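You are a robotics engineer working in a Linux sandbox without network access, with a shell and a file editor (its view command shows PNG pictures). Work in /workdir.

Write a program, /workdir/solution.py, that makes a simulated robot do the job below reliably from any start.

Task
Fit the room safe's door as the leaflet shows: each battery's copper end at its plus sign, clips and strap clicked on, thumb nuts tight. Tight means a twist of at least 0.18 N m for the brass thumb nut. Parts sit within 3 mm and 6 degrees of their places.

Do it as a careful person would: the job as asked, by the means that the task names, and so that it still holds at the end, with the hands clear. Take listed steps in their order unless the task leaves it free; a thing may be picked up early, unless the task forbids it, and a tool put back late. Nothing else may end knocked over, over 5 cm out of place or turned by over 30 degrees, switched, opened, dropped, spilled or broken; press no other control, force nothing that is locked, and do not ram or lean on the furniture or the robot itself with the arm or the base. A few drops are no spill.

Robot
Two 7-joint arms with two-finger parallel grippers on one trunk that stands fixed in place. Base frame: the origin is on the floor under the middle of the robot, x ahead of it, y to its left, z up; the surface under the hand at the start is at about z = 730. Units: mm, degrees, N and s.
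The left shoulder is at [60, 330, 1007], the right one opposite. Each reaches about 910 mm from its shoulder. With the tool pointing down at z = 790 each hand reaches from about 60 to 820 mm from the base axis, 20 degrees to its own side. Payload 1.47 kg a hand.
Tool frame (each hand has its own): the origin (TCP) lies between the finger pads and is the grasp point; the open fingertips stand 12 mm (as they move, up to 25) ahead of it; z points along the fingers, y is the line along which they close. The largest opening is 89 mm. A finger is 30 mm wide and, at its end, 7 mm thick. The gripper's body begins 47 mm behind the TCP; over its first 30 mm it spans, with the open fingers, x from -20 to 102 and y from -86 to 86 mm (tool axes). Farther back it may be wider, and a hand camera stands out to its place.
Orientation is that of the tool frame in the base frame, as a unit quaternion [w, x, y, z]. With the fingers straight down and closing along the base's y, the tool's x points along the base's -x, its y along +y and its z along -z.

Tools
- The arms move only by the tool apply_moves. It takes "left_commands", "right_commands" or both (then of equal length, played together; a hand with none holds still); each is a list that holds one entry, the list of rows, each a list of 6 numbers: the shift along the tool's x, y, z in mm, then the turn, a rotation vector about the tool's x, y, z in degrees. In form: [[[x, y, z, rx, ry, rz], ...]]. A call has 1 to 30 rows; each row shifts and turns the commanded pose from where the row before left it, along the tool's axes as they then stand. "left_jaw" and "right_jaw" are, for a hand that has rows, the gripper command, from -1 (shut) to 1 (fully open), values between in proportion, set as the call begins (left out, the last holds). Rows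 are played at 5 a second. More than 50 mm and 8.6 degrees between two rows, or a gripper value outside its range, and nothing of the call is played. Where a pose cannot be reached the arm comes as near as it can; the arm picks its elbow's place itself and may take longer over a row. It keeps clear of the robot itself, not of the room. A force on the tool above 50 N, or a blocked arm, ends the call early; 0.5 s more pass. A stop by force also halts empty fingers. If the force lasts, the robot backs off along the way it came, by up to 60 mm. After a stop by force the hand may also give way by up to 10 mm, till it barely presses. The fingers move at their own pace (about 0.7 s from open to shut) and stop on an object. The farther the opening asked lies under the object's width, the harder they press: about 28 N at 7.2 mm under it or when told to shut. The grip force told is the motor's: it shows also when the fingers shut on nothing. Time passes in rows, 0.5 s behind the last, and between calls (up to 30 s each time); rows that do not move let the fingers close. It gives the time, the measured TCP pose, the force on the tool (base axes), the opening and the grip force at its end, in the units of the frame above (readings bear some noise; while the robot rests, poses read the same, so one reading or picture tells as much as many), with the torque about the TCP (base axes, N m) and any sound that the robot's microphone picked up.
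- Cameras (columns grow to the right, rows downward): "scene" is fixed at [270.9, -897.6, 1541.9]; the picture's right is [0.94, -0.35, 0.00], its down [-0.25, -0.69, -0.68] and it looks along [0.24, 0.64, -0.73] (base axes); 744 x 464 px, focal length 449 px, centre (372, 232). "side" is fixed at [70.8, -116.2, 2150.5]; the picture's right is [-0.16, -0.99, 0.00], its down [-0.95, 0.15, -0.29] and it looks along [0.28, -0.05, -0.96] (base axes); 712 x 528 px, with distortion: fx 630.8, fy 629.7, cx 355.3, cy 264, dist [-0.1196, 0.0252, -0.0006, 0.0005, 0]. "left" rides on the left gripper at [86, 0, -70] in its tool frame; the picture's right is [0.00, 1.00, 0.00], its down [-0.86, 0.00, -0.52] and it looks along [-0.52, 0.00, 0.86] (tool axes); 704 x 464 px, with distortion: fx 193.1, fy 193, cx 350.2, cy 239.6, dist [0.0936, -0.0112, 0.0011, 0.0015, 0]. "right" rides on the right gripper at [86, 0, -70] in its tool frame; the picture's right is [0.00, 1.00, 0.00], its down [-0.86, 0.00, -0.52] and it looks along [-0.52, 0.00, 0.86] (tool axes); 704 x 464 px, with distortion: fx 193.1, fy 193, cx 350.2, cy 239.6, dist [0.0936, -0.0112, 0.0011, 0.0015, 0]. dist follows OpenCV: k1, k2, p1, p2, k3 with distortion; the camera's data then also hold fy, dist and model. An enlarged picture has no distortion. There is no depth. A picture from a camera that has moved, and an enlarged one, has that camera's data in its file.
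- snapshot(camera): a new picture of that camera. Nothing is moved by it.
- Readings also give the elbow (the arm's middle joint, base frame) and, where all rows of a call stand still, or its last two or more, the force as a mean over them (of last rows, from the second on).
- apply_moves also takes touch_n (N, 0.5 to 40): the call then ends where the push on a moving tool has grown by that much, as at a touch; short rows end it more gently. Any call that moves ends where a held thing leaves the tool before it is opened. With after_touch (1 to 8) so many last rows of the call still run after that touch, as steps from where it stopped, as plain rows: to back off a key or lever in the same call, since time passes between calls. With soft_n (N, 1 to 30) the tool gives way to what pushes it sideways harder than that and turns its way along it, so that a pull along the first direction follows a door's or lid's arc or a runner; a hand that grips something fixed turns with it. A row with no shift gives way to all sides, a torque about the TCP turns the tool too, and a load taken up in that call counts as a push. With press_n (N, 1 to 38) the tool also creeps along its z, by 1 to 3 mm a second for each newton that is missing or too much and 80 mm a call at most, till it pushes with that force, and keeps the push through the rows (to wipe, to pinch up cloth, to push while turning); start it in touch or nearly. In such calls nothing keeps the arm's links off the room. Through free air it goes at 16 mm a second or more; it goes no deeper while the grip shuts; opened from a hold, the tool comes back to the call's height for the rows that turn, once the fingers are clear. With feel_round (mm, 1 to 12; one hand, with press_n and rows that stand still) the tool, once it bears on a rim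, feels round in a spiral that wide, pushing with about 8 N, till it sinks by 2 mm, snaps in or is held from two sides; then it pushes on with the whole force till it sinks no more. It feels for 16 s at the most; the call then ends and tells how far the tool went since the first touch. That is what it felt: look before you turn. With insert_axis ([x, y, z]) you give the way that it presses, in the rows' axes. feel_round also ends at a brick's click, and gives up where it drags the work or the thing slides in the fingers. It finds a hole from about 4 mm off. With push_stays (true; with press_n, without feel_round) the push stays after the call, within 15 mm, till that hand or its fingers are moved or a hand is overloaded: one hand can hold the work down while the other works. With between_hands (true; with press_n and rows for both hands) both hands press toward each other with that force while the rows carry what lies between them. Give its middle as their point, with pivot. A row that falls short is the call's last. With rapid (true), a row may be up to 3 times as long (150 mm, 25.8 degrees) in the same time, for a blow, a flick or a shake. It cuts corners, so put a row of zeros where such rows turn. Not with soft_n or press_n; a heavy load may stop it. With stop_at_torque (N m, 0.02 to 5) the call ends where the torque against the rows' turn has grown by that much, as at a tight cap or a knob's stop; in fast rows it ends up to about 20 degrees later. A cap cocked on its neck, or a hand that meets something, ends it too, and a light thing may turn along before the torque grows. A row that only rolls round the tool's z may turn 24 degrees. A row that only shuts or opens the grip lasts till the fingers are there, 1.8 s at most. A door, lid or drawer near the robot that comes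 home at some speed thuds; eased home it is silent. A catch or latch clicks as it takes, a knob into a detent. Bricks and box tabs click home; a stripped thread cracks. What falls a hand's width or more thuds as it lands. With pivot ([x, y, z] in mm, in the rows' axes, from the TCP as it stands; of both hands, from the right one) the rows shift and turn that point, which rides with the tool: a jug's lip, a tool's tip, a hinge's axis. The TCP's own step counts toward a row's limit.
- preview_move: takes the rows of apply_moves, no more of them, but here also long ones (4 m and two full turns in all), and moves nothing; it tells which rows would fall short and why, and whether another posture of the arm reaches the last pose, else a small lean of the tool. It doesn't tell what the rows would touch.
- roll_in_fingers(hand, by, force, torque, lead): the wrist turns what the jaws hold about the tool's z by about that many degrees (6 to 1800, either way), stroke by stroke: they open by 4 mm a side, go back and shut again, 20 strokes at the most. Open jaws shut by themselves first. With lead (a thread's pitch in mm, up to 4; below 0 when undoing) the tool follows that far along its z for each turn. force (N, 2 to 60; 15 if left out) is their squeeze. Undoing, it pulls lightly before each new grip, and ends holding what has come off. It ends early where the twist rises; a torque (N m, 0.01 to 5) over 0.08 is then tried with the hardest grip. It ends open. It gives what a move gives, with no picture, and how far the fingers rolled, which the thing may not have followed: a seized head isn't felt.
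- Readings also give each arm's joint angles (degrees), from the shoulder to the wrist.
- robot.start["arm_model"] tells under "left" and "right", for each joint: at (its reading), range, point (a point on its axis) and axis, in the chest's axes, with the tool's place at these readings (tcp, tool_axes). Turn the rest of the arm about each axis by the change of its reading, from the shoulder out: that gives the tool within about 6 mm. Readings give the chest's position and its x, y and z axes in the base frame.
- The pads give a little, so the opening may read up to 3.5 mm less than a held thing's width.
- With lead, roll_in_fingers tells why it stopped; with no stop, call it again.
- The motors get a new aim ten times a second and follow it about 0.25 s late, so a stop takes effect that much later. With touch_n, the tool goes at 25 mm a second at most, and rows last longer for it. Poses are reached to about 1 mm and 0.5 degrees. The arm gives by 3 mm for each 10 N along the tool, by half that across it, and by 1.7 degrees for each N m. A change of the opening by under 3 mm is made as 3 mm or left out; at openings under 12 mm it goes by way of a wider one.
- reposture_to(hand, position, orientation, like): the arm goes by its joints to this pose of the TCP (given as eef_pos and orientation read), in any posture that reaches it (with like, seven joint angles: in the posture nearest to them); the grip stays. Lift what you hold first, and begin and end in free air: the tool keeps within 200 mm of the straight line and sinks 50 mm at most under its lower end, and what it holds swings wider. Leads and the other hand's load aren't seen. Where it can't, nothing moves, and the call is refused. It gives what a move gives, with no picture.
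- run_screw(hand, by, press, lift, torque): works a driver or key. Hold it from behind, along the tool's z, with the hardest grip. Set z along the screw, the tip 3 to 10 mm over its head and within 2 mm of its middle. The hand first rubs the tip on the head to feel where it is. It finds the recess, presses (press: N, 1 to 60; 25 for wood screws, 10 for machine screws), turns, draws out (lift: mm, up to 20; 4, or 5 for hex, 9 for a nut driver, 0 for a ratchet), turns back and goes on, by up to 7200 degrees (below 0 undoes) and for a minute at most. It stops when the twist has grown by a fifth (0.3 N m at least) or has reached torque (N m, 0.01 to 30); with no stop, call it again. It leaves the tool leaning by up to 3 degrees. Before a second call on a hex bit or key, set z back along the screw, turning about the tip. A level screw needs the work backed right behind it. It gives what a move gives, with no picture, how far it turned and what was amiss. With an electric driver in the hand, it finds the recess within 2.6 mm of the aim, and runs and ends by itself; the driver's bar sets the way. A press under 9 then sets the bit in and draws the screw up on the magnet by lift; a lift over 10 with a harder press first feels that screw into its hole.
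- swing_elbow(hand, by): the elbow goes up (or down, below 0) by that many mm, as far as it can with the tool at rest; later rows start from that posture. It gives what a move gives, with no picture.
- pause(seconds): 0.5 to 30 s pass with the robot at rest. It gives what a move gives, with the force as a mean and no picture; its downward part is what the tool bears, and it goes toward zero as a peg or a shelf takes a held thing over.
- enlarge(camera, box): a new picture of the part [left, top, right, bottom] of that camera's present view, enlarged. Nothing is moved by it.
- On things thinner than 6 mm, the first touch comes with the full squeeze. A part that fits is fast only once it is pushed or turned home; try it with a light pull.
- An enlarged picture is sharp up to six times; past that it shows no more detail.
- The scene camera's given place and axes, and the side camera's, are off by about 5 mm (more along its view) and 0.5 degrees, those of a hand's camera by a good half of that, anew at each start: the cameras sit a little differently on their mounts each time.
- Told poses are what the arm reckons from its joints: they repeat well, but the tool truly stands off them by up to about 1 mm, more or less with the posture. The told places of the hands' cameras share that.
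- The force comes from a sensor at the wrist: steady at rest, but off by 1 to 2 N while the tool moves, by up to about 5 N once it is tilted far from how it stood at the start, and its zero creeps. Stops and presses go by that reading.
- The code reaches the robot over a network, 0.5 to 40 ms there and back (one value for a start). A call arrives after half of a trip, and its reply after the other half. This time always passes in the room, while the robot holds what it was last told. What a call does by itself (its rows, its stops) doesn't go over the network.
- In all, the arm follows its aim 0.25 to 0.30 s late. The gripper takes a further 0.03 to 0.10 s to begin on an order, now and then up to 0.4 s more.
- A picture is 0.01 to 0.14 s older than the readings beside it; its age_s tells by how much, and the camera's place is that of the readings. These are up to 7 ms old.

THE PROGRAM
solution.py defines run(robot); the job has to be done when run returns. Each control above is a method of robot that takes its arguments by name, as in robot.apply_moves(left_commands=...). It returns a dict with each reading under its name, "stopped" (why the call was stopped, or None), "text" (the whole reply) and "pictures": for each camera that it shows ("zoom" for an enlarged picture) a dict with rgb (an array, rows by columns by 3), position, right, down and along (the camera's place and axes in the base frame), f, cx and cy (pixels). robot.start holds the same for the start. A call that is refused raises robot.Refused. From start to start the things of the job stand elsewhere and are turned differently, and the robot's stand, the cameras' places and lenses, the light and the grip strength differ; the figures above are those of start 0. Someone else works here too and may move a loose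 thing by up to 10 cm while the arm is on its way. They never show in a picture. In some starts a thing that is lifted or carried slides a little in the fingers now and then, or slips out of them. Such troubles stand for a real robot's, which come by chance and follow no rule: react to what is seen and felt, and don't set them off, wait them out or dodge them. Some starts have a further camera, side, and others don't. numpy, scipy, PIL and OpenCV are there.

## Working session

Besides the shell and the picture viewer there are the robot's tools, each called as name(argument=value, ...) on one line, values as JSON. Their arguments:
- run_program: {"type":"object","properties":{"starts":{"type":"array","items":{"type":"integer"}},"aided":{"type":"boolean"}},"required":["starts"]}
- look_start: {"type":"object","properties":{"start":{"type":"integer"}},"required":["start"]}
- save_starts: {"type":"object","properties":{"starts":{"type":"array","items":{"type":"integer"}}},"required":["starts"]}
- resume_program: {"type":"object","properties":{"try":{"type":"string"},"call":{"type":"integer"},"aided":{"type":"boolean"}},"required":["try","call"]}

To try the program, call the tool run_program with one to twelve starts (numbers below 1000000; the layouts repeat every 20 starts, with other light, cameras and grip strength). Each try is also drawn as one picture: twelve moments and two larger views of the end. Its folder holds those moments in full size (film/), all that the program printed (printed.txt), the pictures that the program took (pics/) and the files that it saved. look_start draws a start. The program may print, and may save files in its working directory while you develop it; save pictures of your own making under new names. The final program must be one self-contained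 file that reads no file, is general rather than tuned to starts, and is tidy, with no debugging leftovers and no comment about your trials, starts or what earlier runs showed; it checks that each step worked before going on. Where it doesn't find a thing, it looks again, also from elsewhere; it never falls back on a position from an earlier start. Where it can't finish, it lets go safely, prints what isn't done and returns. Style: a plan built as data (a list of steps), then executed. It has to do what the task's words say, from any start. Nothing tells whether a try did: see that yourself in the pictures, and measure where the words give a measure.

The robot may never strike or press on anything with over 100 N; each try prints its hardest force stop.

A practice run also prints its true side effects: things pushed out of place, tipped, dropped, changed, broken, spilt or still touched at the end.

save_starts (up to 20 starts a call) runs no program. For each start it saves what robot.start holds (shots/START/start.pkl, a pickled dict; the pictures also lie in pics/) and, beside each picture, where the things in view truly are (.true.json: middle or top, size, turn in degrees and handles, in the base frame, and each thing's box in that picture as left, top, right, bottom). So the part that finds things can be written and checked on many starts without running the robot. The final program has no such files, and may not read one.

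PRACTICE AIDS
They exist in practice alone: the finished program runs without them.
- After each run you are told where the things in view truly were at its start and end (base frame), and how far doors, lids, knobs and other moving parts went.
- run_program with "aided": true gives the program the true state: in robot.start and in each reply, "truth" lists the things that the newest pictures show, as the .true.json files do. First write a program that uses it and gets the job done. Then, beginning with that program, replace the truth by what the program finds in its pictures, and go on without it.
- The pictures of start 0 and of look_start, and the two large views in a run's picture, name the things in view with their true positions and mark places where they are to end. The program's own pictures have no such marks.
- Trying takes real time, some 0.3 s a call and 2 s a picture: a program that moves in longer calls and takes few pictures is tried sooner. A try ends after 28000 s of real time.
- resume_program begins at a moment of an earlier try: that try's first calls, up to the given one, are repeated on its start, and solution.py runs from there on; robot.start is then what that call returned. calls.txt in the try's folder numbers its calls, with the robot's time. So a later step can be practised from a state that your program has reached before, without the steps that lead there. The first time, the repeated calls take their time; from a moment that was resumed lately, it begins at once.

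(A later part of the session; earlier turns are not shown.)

View /workdir/tmp/m.png

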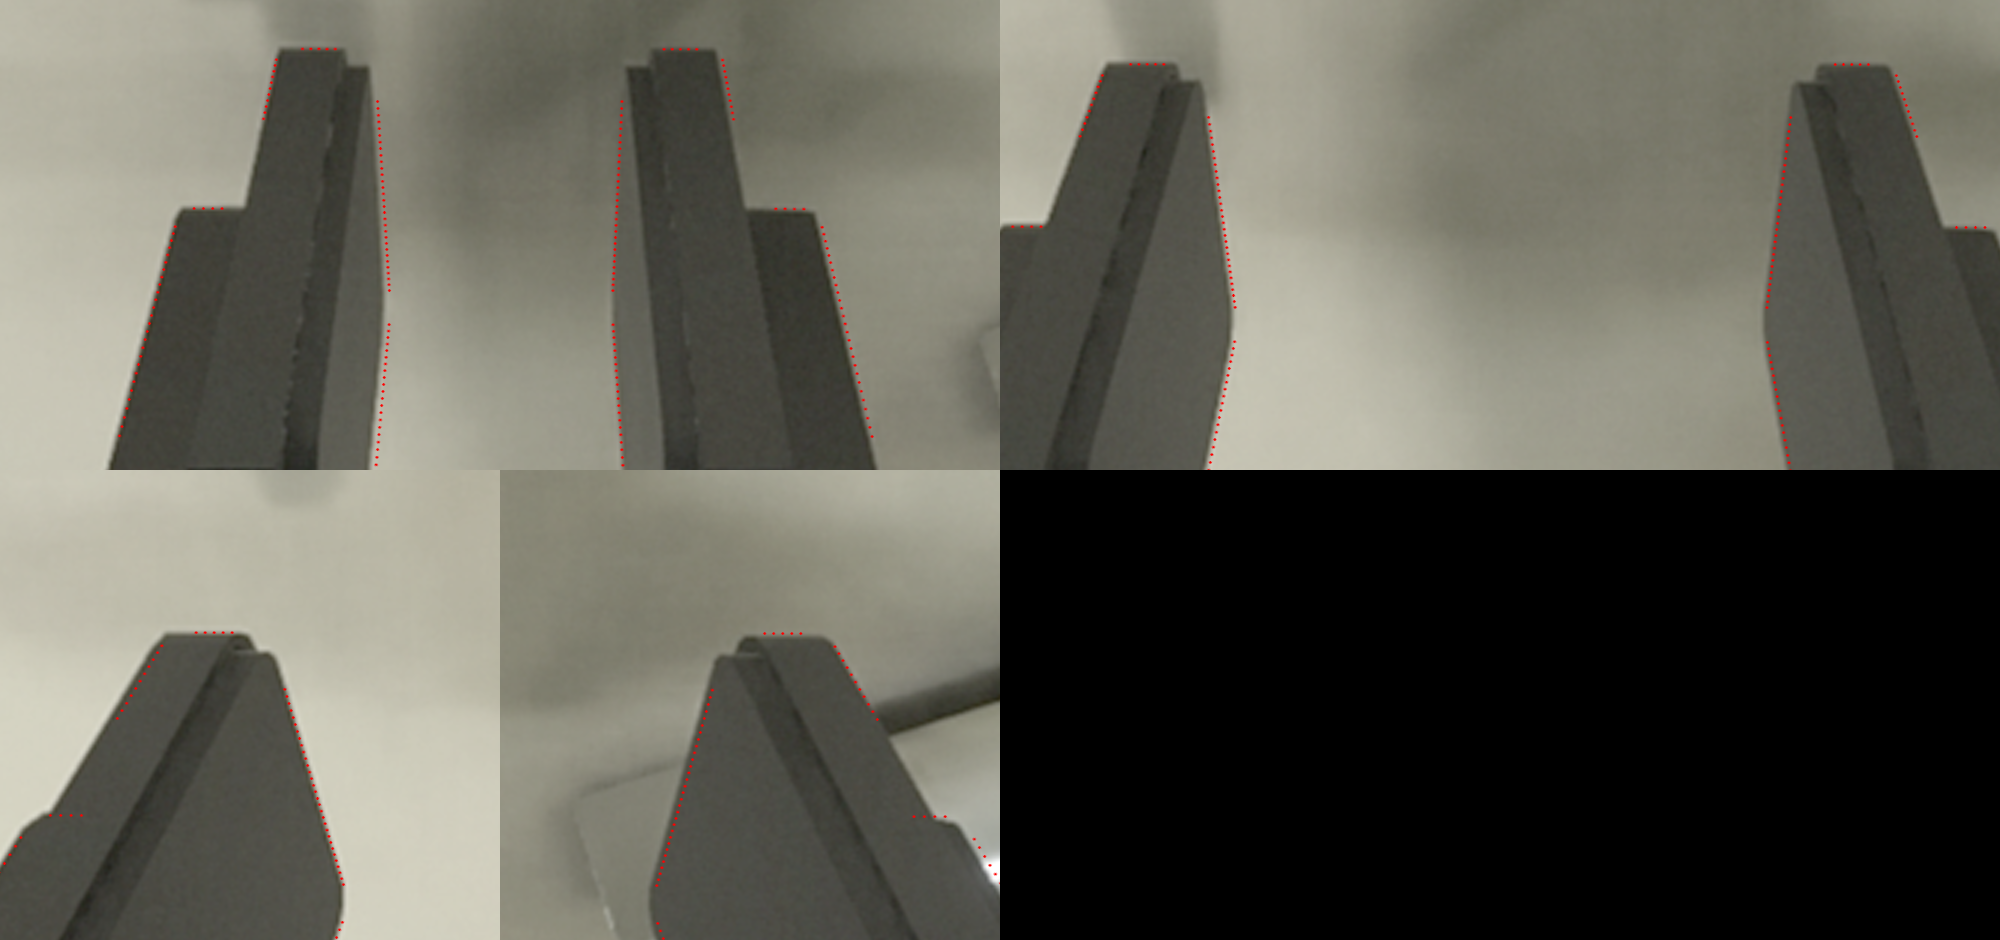

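```bash
cd /workdir && ls -la . src runs tmp | head -120
```

```text
.:
total 84
drwxr-xr-x  8 agent agent 4096 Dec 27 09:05 .
drwxr-xr-x 22 root  root  4096 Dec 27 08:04 ..
-rw-r--r--  1 agent agent 2087 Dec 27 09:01 dev.py
-rw-r--r--  1 agent agent 3584 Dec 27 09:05 dimfit.py
-rw-r--r--  1 agent agent 3116 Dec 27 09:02 doorfit.py
-rw-r--r--  1 agent agent 2639 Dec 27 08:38 lib0.py
-rw-r--r--  1 agent agent 2519 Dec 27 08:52 lib1.py
-rw-r--r--  1 agent agent  704 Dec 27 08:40 mont.py
-rw-r--r--  1 agent agent 3749 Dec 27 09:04 partfit.py
drwxr-xr-x  2 agent agent 4096 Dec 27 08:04 pics
drwxr-xr-x  7 agent agent 4096 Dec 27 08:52 runs
drwxr-xr-x 22 agent agent 4096 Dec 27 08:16 shots
-rw-r--r--  1 agent agent 9836 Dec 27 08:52 solution.py
drwxr-xr-x  2 agent agent 4096 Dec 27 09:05 src
drwxr-xr-x  3 agent agent 4096 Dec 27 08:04 start0
-rw-r--r--  1 agent agent 3376 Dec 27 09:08 t.py
drwxr-xr-x  2 agent agent 4096 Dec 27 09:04 tmp
-rw-r--r--  1 agent agent  307 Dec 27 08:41 truth.py

runs:
total 28
drwxr-xr-x 7 agent agent 4096 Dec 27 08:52 .
drwxr-xr-x 8 agent agent 4096 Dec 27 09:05 ..
drwxr-xr-x 4 agent agent 4096 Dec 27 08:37 002_start0
drwxr-xr-x 4 agent agent 4096 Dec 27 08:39 003_start0
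drwxr-xr-x 4 agent agent 4096 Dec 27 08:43 004_start0
drwxr-xr-x 4 agent agent 4096 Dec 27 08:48 005_start0
drwxr-xr-x 4 agent agent 4096 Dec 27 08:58 006_start0

src:
total 36
drwxr-xr-x 2 agent agent 4096 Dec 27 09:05 .
drwxr-xr-x 8 agent agent 4096 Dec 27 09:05 ..
-rw-r--r-- 1 agent agent 4656 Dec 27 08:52 a_geometry.py
-rw-r--r-- 1 agent agent 7234 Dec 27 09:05 b_shapes.py
-rw-r--r-- 1 agent agent 5040 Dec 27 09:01 d_vision.py
-rw-r--r-- 1 agent agent  130 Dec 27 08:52 head.py

tmp:
total 11956
drwxr-xr-x 2 agent agent    4096 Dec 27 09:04 .
drwxr-xr-x 8 agent agent    4096 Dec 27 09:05 ..
-rw-r--r-- 1 agent agent    2515 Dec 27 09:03 door.pkl
-rw-r--r-- 1 agent agent    2515 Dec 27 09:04 door2.pkl
-rw-r--r-- 1 agent agent    2515 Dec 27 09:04 door3.pkl
-rw-r--r-- 1 agent agent 2472728 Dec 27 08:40 leaf.png
-rw-r--r-- 1 agent agent 1037749 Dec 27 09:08 m.png
-rw-r--r-- 1 agent agent 1165163 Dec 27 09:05 m2.png
-rw-r--r-- 1 agent agent    4661 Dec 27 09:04 parts.pkl
-rw-r--r-- 1 agent agent 2501636 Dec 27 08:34 side0.png
-rw-r--r-- 1 agent agent 2498749 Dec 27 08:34 side1.png
-rw-r--r-- 1 agent agent 2526743 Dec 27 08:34 side2.png
```

```bash
cd /workdir && cat src/head.py src/a_geometry.py src/b_shapes.py src/d_vision.py
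```

```text
import math
from dataclasses import dataclass, field

import cv2
import numpy as np
from scipy.spatial.transform import Rotation

# ---------------------------------------------------------------- geometry
# Poses are 4x4 matrices in the base frame. Lengths are mm, angles degrees.

TABLE = 730.0
UP = np.array([0.0, 0.0, 1.0])


def turn(vector):
    """Rotation matrix of a rotation vector."""
    return cv2.Rodrigues(np.radians(np.asarray(vector, float)))[0]


def turn_of(matrix):
    """Rotation vector of a rotation matrix."""
    return Rotation.from_matrix(matrix[:3, :3]).as_rotvec(degrees=True)


def pose(position=(0, 0, 0), rotation=(0, 0, 0)):
    result = np.eye(4)
    result[:3, :3] = turn(rotation)
    result[:3, 3] = position
    return result


def flat(x, y, z, yaw=0.0):
    return pose((x, y, z), (0, 0, yaw))


def inverse(frame):
    result = np.eye(4)
    result[:3, :3] = frame[:3, :3].T
    result[:3, 3] = -frame[:3, :3].T @ frame[:3, 3]
    return result


def carry(frame, points):
    return np.asarray(points, float) @ frame[:3, :3].T + frame[:3, 3]


def shifted(frame, offset):
    result = frame.copy()
    result[:3, 3] += offset
    return result


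def unit(vectors):
    return vectors / np.maximum(np.linalg.norm(vectors, axis=-1, keepdims=True), 1e-9)


def wrap(angle, period=360.0):
    return (angle + period / 2) % period - period / 2


def heading(vector):
    return math.degrees(math.atan2(vector[1], vector[0]))


def bearing(angle):
    return np.array([math.cos(math.radians(angle)), math.sin(math.radians(angle)), 0.0])


def apart(first, second):
    """Level distance between two poses."""
    return float(np.linalg.norm(first[:2, 3] - second[:2, 3]))


FINGERS_DOWN = pose(rotation=(180, 0, 0))


def hand_pose(position, yaw, lean=(0, 0, 0)):
    """Fingers down with the camera side toward yaw, then leant by a level rotation vector."""
    return pose(position, lean) @ flat(0, 0, 0, yaw) @ FINGERS_DOWN


def lean_toward(direction, angle):
    """The lean that swings the fingertips toward a compass direction."""
    return bearing(direction - 90) * angle


def yaw_and_lean(tool):
    """The inverse of hand_pose."""
    axis = np.cross(-UP, tool[:3, 2])
    lean = unit(axis) * math.degrees(math.atan2(np.linalg.norm(axis), -tool[2, 2]))
    return heading(turn(-lean) @ tool[:3, 0]), lean


class Chain:
    """An arm's kinematics, from the model that the robot gives."""

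    def __init__(self, model, chest):
        self.zero = np.array(model["at"])
        self.limits = np.array(model["range"])
        self.points = carry(chest, model["point"])
        self.axes = unit(np.array(model["axis"]) @ chest[:3, :3].T)
        self.tool = pose(model["tcp"])
        self.tool[:3, :3] = Rotation.from_matrix(np.array(model["tool_axes"]).T).as_matrix()
        self.tool = chest @ self.tool
        self.shoulder = self.points[0]
        self.sense = np.sign(self.axes[0, 2])

    def forward(self, joints):
        """The tool's pose, and each joint's point and axis."""
        rotation, offset = np.eye(3), np.zeros(3)
        points, axes = np.empty((7, 3)), np.empty((7, 3))
        for i, angle in enumerate(joints - self.zero):
            points[i], axes[i] = rotation @ self.points[i] + offset, rotation @ self.axes[i]
            step = turn(axes[i] * angle)
            rotation, offset = step @ rotation, step @ (offset - points[i]) + points[i]
        frame = np.eye(4)
        frame[:3, :3], frame[:3, 3] = rotation, offset
        return frame @ self.tool, points, axes

    def azimuth(self, tool):
        return heading(tool[:3, 3] - self.shoulder)

    def solve(self, tool, swivel=0.0):
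        """Elbow-up joint angles that reach a pose with room to spare, or None."""
        joints = np.array([self.sense * self.azimuth(tool), 15.0, swivel, 100.0, 0.0, 65.0, 0.0])
        frame, _, axes = self.forward(joints)
        joints[6] = wrap(yaw_and_lean(tool)[0] - yaw_and_lean(frame)[0]) * np.sign(axes[6, 2])
        free = [0, 1, 3, 4, 5, 6]
        for _ in range(25):
            frame, points, axes = self.forward(joints)
            error = np.r_[tool[:3, 3] - frame[:3, 3],
                          np.radians(turn_of(tool[:3, :3] @ frame[:3, :3].T)) * 200]
            if np.abs(error).max() < 0.5:
                joints[6] = wrap(joints[6])
                inside = (joints > self.limits[:, 0] + 7) & (joints < self.limits[:, 1] - 7)
                return joints if inside.all() and joints[3] > 42 else None
            jacobian = np.c_[np.cross(axes, frame[:3, 3] - points), axes * 200][free].T
            step = np.linalg.solve(jacobian.T @ jacobian + 25 * np.eye(6), jacobian.T @ error)
            joints[free] += np.degrees(step) * min(1.0, 0.5 / np.abs(step).max())
        return None


# ---------------------------------------------------------------- shapes

class Shape:
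    """A rigid thing as a union of convex solids, with sample points along its edges.

    An edge sample holds: the core point of the rounded edge, its tangent, the normals of the
    two faces that meet there, the rounding radius and a weight.
    """

    def __init__(self, step):
        self.step = step
        self.solids = []
        self.edges = np.zeros((0, 14))
        self.spots = np.zeros((0, 6))
        self.paints = []
        self.hull = np.zeros((0, 3))

    def _edge(self, points, tangent, first, second, radius, weight=1.0):
        columns = [np.broadcast_to(c, points.shape) for c in (points, tangent, first, second)]
        rest = np.broadcast_to([radius, weight], (len(points), 2))
        self.edges = np.vstack([self.edges, np.hstack(columns + [rest])])

    def _along(self, start, end):
        count = max(1, round(np.linalg.norm(end - start) / self.step))
        return start + np.outer((np.arange(count) + 0.5) / count, end - start)

    def _round(self, radius, least=12):
        count = max(least, round(2 * math.pi * radius / self.step))
        angles = np.arange(count) * 2 * math.pi / count
        return np.c_[np.cos(angles), np.sin(angles), 0 * angles]

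    def _solid(self, corners, low, high, frame):
        """Add a convex prism; returns the outward normals of its sides."""
        normals = unit(np.cross(np.roll(corners, -1, 0) - corners, UP))
        faces = np.vstack([normals, UP, -UP]) @ frame[:3, :3].T
        offsets = np.r_[(normals * corners).sum(1), high, -low] + faces @ frame[:3, 3]
        self.solids.append(np.c_[faces, offsets])
        levels = np.linspace(low, high, 2 + int((high - low) / 4))
        rim = np.vstack([np.linspace(a, b, 2 + int(np.linalg.norm(b - a) / 4))[1:]
                         for a, b in zip(corners, np.roll(corners, -1, 0))])
        self.hull = np.vstack([self.hull] + [carry(frame, rim + UP * z) for z in levels])
        return normals

    def prism(self, corners, low, high, bevel=0.0, frame=np.eye(4), weight=1.0, foot=True):
        """An upright convex prism; its corners run counter-clockwise."""
        corners = np.c_[np.array(corners, float), np.zeros(len(corners))]
        normals = self._solid(corners, low, high, frame)
        before = np.roll(normals, 1, 0)
        core = corners - bevel * (normals + before) / (1 + (normals * before).sum(1))[:, None]
        bottom, top = UP * (low + bevel), UP * (high - bevel)
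        rotation = frame[:3, :3]
        for here, there, normal, last in zip(core, np.roll(core, -1, 0), normals, before):
            runs = [(here + top, there + top, UP), (here + bottom, here + top, last)]
            if foot:
                runs.append((here + bottom, there + bottom, -UP))
            for start, end, other in runs if weight else ():
                if np.linalg.norm(end - start) > 0.6 * self.step:
                    self._edge(carry(frame, self._along(start, end)), rotation @ unit(end - start),
                               rotation @ normal, rotation @ other, bevel, weight)
        return self

    def box(self, centre, size, low, high, **style):
        signs = np.array([(-1, -1), (1, -1), (1, 1), (-1, 1)])
        return self.prism(np.array(centre) + signs * np.array(size) / 2, low, high, **style)

    def rod(self, centre, radius, low, high, bevel=0.0, frame=np.eye(4), weight=1.0, foot=True):
        """An upright cylinder."""
        centre, rotation = np.array([*centre, 0.0]), frame[:3, :3]
        facets = np.array([bearing(angle) for angle in range(0, 360, 30)])
        self._solid(centre + facets * radius, low, high, frame)
        if not weight:
            return self
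        out = self._round(radius)
        for level, face in [(high - bevel, UP), (low + bevel, -UP)][:1 + foot]:
            self._edge(carry(frame, centre + out * (radius - bevel) + UP * level),
                       np.cross(UP, out) @ rotation.T, out @ rotation.T, rotation @ face,
                       bevel, weight)
        axis = carry(frame, self._along(centre + UP * (low + bevel), centre + UP * (high - bevel)))
        for sense in (1, -1):
            self._edge(axis, sense * rotation[:, 2], 0, 0, radius, weight)
        return self

    def circle(self, centre, radius, level, weight=1.0):
        """A hole's rim or a painted circle on a top face."""
        out = self._round(radius, 20)
        self._edge(np.array([*centre, level]) + out * radius, np.cross(UP, out), UP, UP, 0, weight)
        return self

    def outline(self, corners, level, weight=1.0):
        """A closed line on a top face."""
        corners = np.c_[np.array(corners, float), np.full(len(corners), level)]
        for start, end in zip(corners, np.roll(corners, -1, 0)):
            self._edge(self._along(start, end), unit(end - start), UP, UP, 0, weight)
        return self

    def band(self, radius, level, frame):
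        """A painted line round a cylinder."""
        out = self._round(radius)
        normal = out @ frame[:3, :3].T
        self._edge(carry(frame, out * radius + UP * level), np.cross(UP, out) @ frame[:3, :3].T,
                   normal, normal, 0)
        return self

    def paint(self, name, xs, ys, level):
        """Spots on top that show a known colour."""
        spots = [(x, y, level, 0, 0, 1) for x in xs for y in ys]
        self.spots = np.vstack([self.spots, spots])
        self.paints += [name] * len(spots)
        return self

    def contour(self, eye):
        """The edge samples that face an eye, all in the shape's frame: point, tangent, weight."""
        core, tangent, first, second = (self.edges[:, i:i + 3] for i in (0, 3, 6, 9))
        view = unit(eye - core)
        sees = np.c_[(first * view).sum(1), (second * view).sum(1)]
        middle, side = first + second, unit(np.cross(tangent, view))
        curved = ~middle.any(1)
        crease = sees.min(1) > 0.05
        side[(side * middle).sum(1) < 0] *= -1
        points = core + np.where(crease[:, None], unit(middle), side) * self.edges[:, 12:13]
        weight = self.edges[:, 13] * np.where(crease, np.clip(1.3 - self.edges[:, 12], 0, 1), 1)
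        keep = (curved | (sees.max(1) > 0.15)) & (weight > 0)
        return points[keep], tangent[keep], weight[keep]

    def hides(self, points, eye, margin):
        """Which points lie in or behind the solids, grown by margin; all in the shape's frame."""
        hidden = np.zeros(len(points), bool)
        for planes in self.solids:
            outside = points @ planes[:, :3].T - planes[:, 3] - margin
            at_eye = planes[:, :3] @ eye - planes[:, 3] - margin
            with np.errstate(divide="ignore", invalid="ignore"):
                crossing = outside / (outside - at_eye)
            enter = np.where(outside > 0, crossing, 0).max(1)
            leave = np.where(at_eye > 0, crossing, 1).min(1)
            hidden |= (enter < leave) & ~((outside > 0) & (at_eye > 0)).any(1)
        return hidden

    def distance(self, points):
        """How far points, in the shape's frame, lie outside it (a lower bound)."""
        return np.min([(points @ p[:, :3].T - p[:, 3]).max(1) for p in self.solids], axis=0)


# ---------------------------------------------------------------- seeing

def sample(image, pixels):
    """Bilinear samples of an image at an array of (column, row) places."""
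    grid = np.asarray(pixels, np.float32).reshape(len(pixels), -1, 2)
    values = cv2.remap(image, grid, None, cv2.INTER_LINEAR, borderMode=cv2.BORDER_CONSTANT)
    return values.reshape(np.shape(pixels)[:-1] + image.shape[2:])


def edge_tensor(rgb, blur):
    """Per pixel: the squared relative colour slope along x, across and along y."""
    smooth = cv2.GaussianBlur(rgb.astype(np.float32), (0, 0), blur)
    level = cv2.GaussianBlur(smooth, (0, 0), 3 * blur + 2) + 25
    dx, dy = (cv2.Scharr(smooth, -1, *d, scale=1 / 32) / level for d in ((1, 0), (0, 1)))
    return np.dstack([(dx * dx).mean(2), (dx * dy).mean(2), (dy * dy).mean(2)])


class Picture:
    """A picture without distortion, and the camera that took it."""

    def __init__(self, data, mount=np.eye(4), screens=()):
        self.rgb = data["rgb"]
        self.focal = data["f"]
        self.centre = np.array([data["cx"], data["cy"]]) - 0.5
        self.told = pose(data["position"])
        self.told[:3, :3] = Rotation.from_matrix(
            np.c_[data["right"], data["down"], data["along"]]).as_matrix()
        self.camera = self.told @ mount
        self.screens = list(screens)
        self.tensor = edge_tensor(self.rgb, 0.9)
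        slope = np.sqrt(self.tensor[::4, ::4, 0] + self.tensor[::4, ::4, 2])
        self.grain = float(np.percentile(slope, 45))

    def project(self, points):
        local = carry(inverse(self.camera), points)
        return local[..., :2] / np.maximum(local[..., 2:], 1.0) * self.focal + self.centre

    def inside(self, pixels, border=3):
        limit = np.array(self.rgb.shape[1::-1]) - border
        return ((pixels > border) & (pixels < limit)).all(-1)

    def screened(self, points, others=()):
        """Which points are out of the picture, or behind the hand or other things."""
        hidden = ~self.inside(self.project(points))
        for shape, frame in [*self.screens, *others]:
            back = inverse(frame)
            hidden[~hidden] = shape.hides(carry(back, points[~hidden]),
                                          carry(back, self.camera[:3, 3]), 0.7)
        return hidden

    def contour(self, shape, frame, others=()):
        """A shape's visible edge samples in the base frame: point, tangent, weight."""
        eye = carry(inverse(frame), self.camera[:3, 3])
        points, tangent, weight = shape.contour(eye)
        world = carry(frame, points)
        keep = ~self.screened(world, others)
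        keep[keep] = ~shape.hides(points[keep] + unit(eye - points[keep]) * 1.5, eye, -0.1)
        return world[keep], tangent[keep] @ frame[:3, :3].T, weight[keep]

    def edges_near(self, points, tangent, reach):
        """Edges within reach mm to either side of contour samples.

        Gives each sample's sideways direction in space, the edges' offsets along it in mm and
        their strengths from 0 to 1.
        """
        sideways = unit(np.cross(tangent, points - self.camera[:3, 3]))
        pixels = self.project(points)
        along = unit(self.project(points + tangent * 0.1) - pixels)
        normal = along[:, ::-1] * [1, -1]
        scale = ((self.project(points + sideways * 0.1) - pixels) * normal).sum(1) * 10
        half = int(np.clip(reach * np.median(np.abs(scale)), 4, 60))
        steps = np.arange(-half, half + 1.0)
        places = pixels[:, None] + steps[:, None] * normal[:, None]
        tensor = sum(sample(self.tensor, places + k * along[:, None]) for k in (-1.5, 0, 1.5)) / 3
        nx, ny = normal[:, :1], normal[:, 1:]
        across = tensor[..., 0] * nx * nx + 2 * tensor[..., 1] * nx * ny + tensor[..., 2] * ny * ny
        slope = np.sqrt(np.maximum(3 * across - 2 * (tensor[..., 0] + tensor[..., 2]), 0))
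        left, middle, right = slope[:, :-2], slope[:, 1:-1], slope[:, 2:]
        peak = (middle > left) & (middle >= right)
        exact = steps[1:-1] + 0.5 * (right - left) / np.maximum(2 * middle - left - right, 1e-9)
        excess = np.maximum(middle - self.grain, 0) * peak
        strength = excess ** 2 / (excess ** 2 + (0.012 + self.grain) ** 2)
        best = np.argsort(-strength, axis=1)[:, :6]
        return (sideways, np.take_along_axis(exact, best, 1) / scale[:, None],
                np.take_along_axis(strength, best, 1))


def likeliest(offsets, strength, spread):
    """For each sample, the edge most likely to be its own: offset and trust."""
    trust = strength * np.exp(-0.5 * np.minimum((offsets / spread) ** 2, 50))
    best = trust.argmax(1)[:, None]
    return np.take_along_axis(offsets, best, 1)[:, 0], np.take_along_axis(trust, best, 1)[:, 0]


def twist_rows(points, sideways, frame):
    """How a small shift (mm) and turn (degrees) in a frame's axes move points sideways."""
    moment = np.cross(points - frame[:3, 3], sideways) * math.pi / 180
    return np.hstack([sideways @ frame[:3, :3], moment @ frame[:3, :3]])
```

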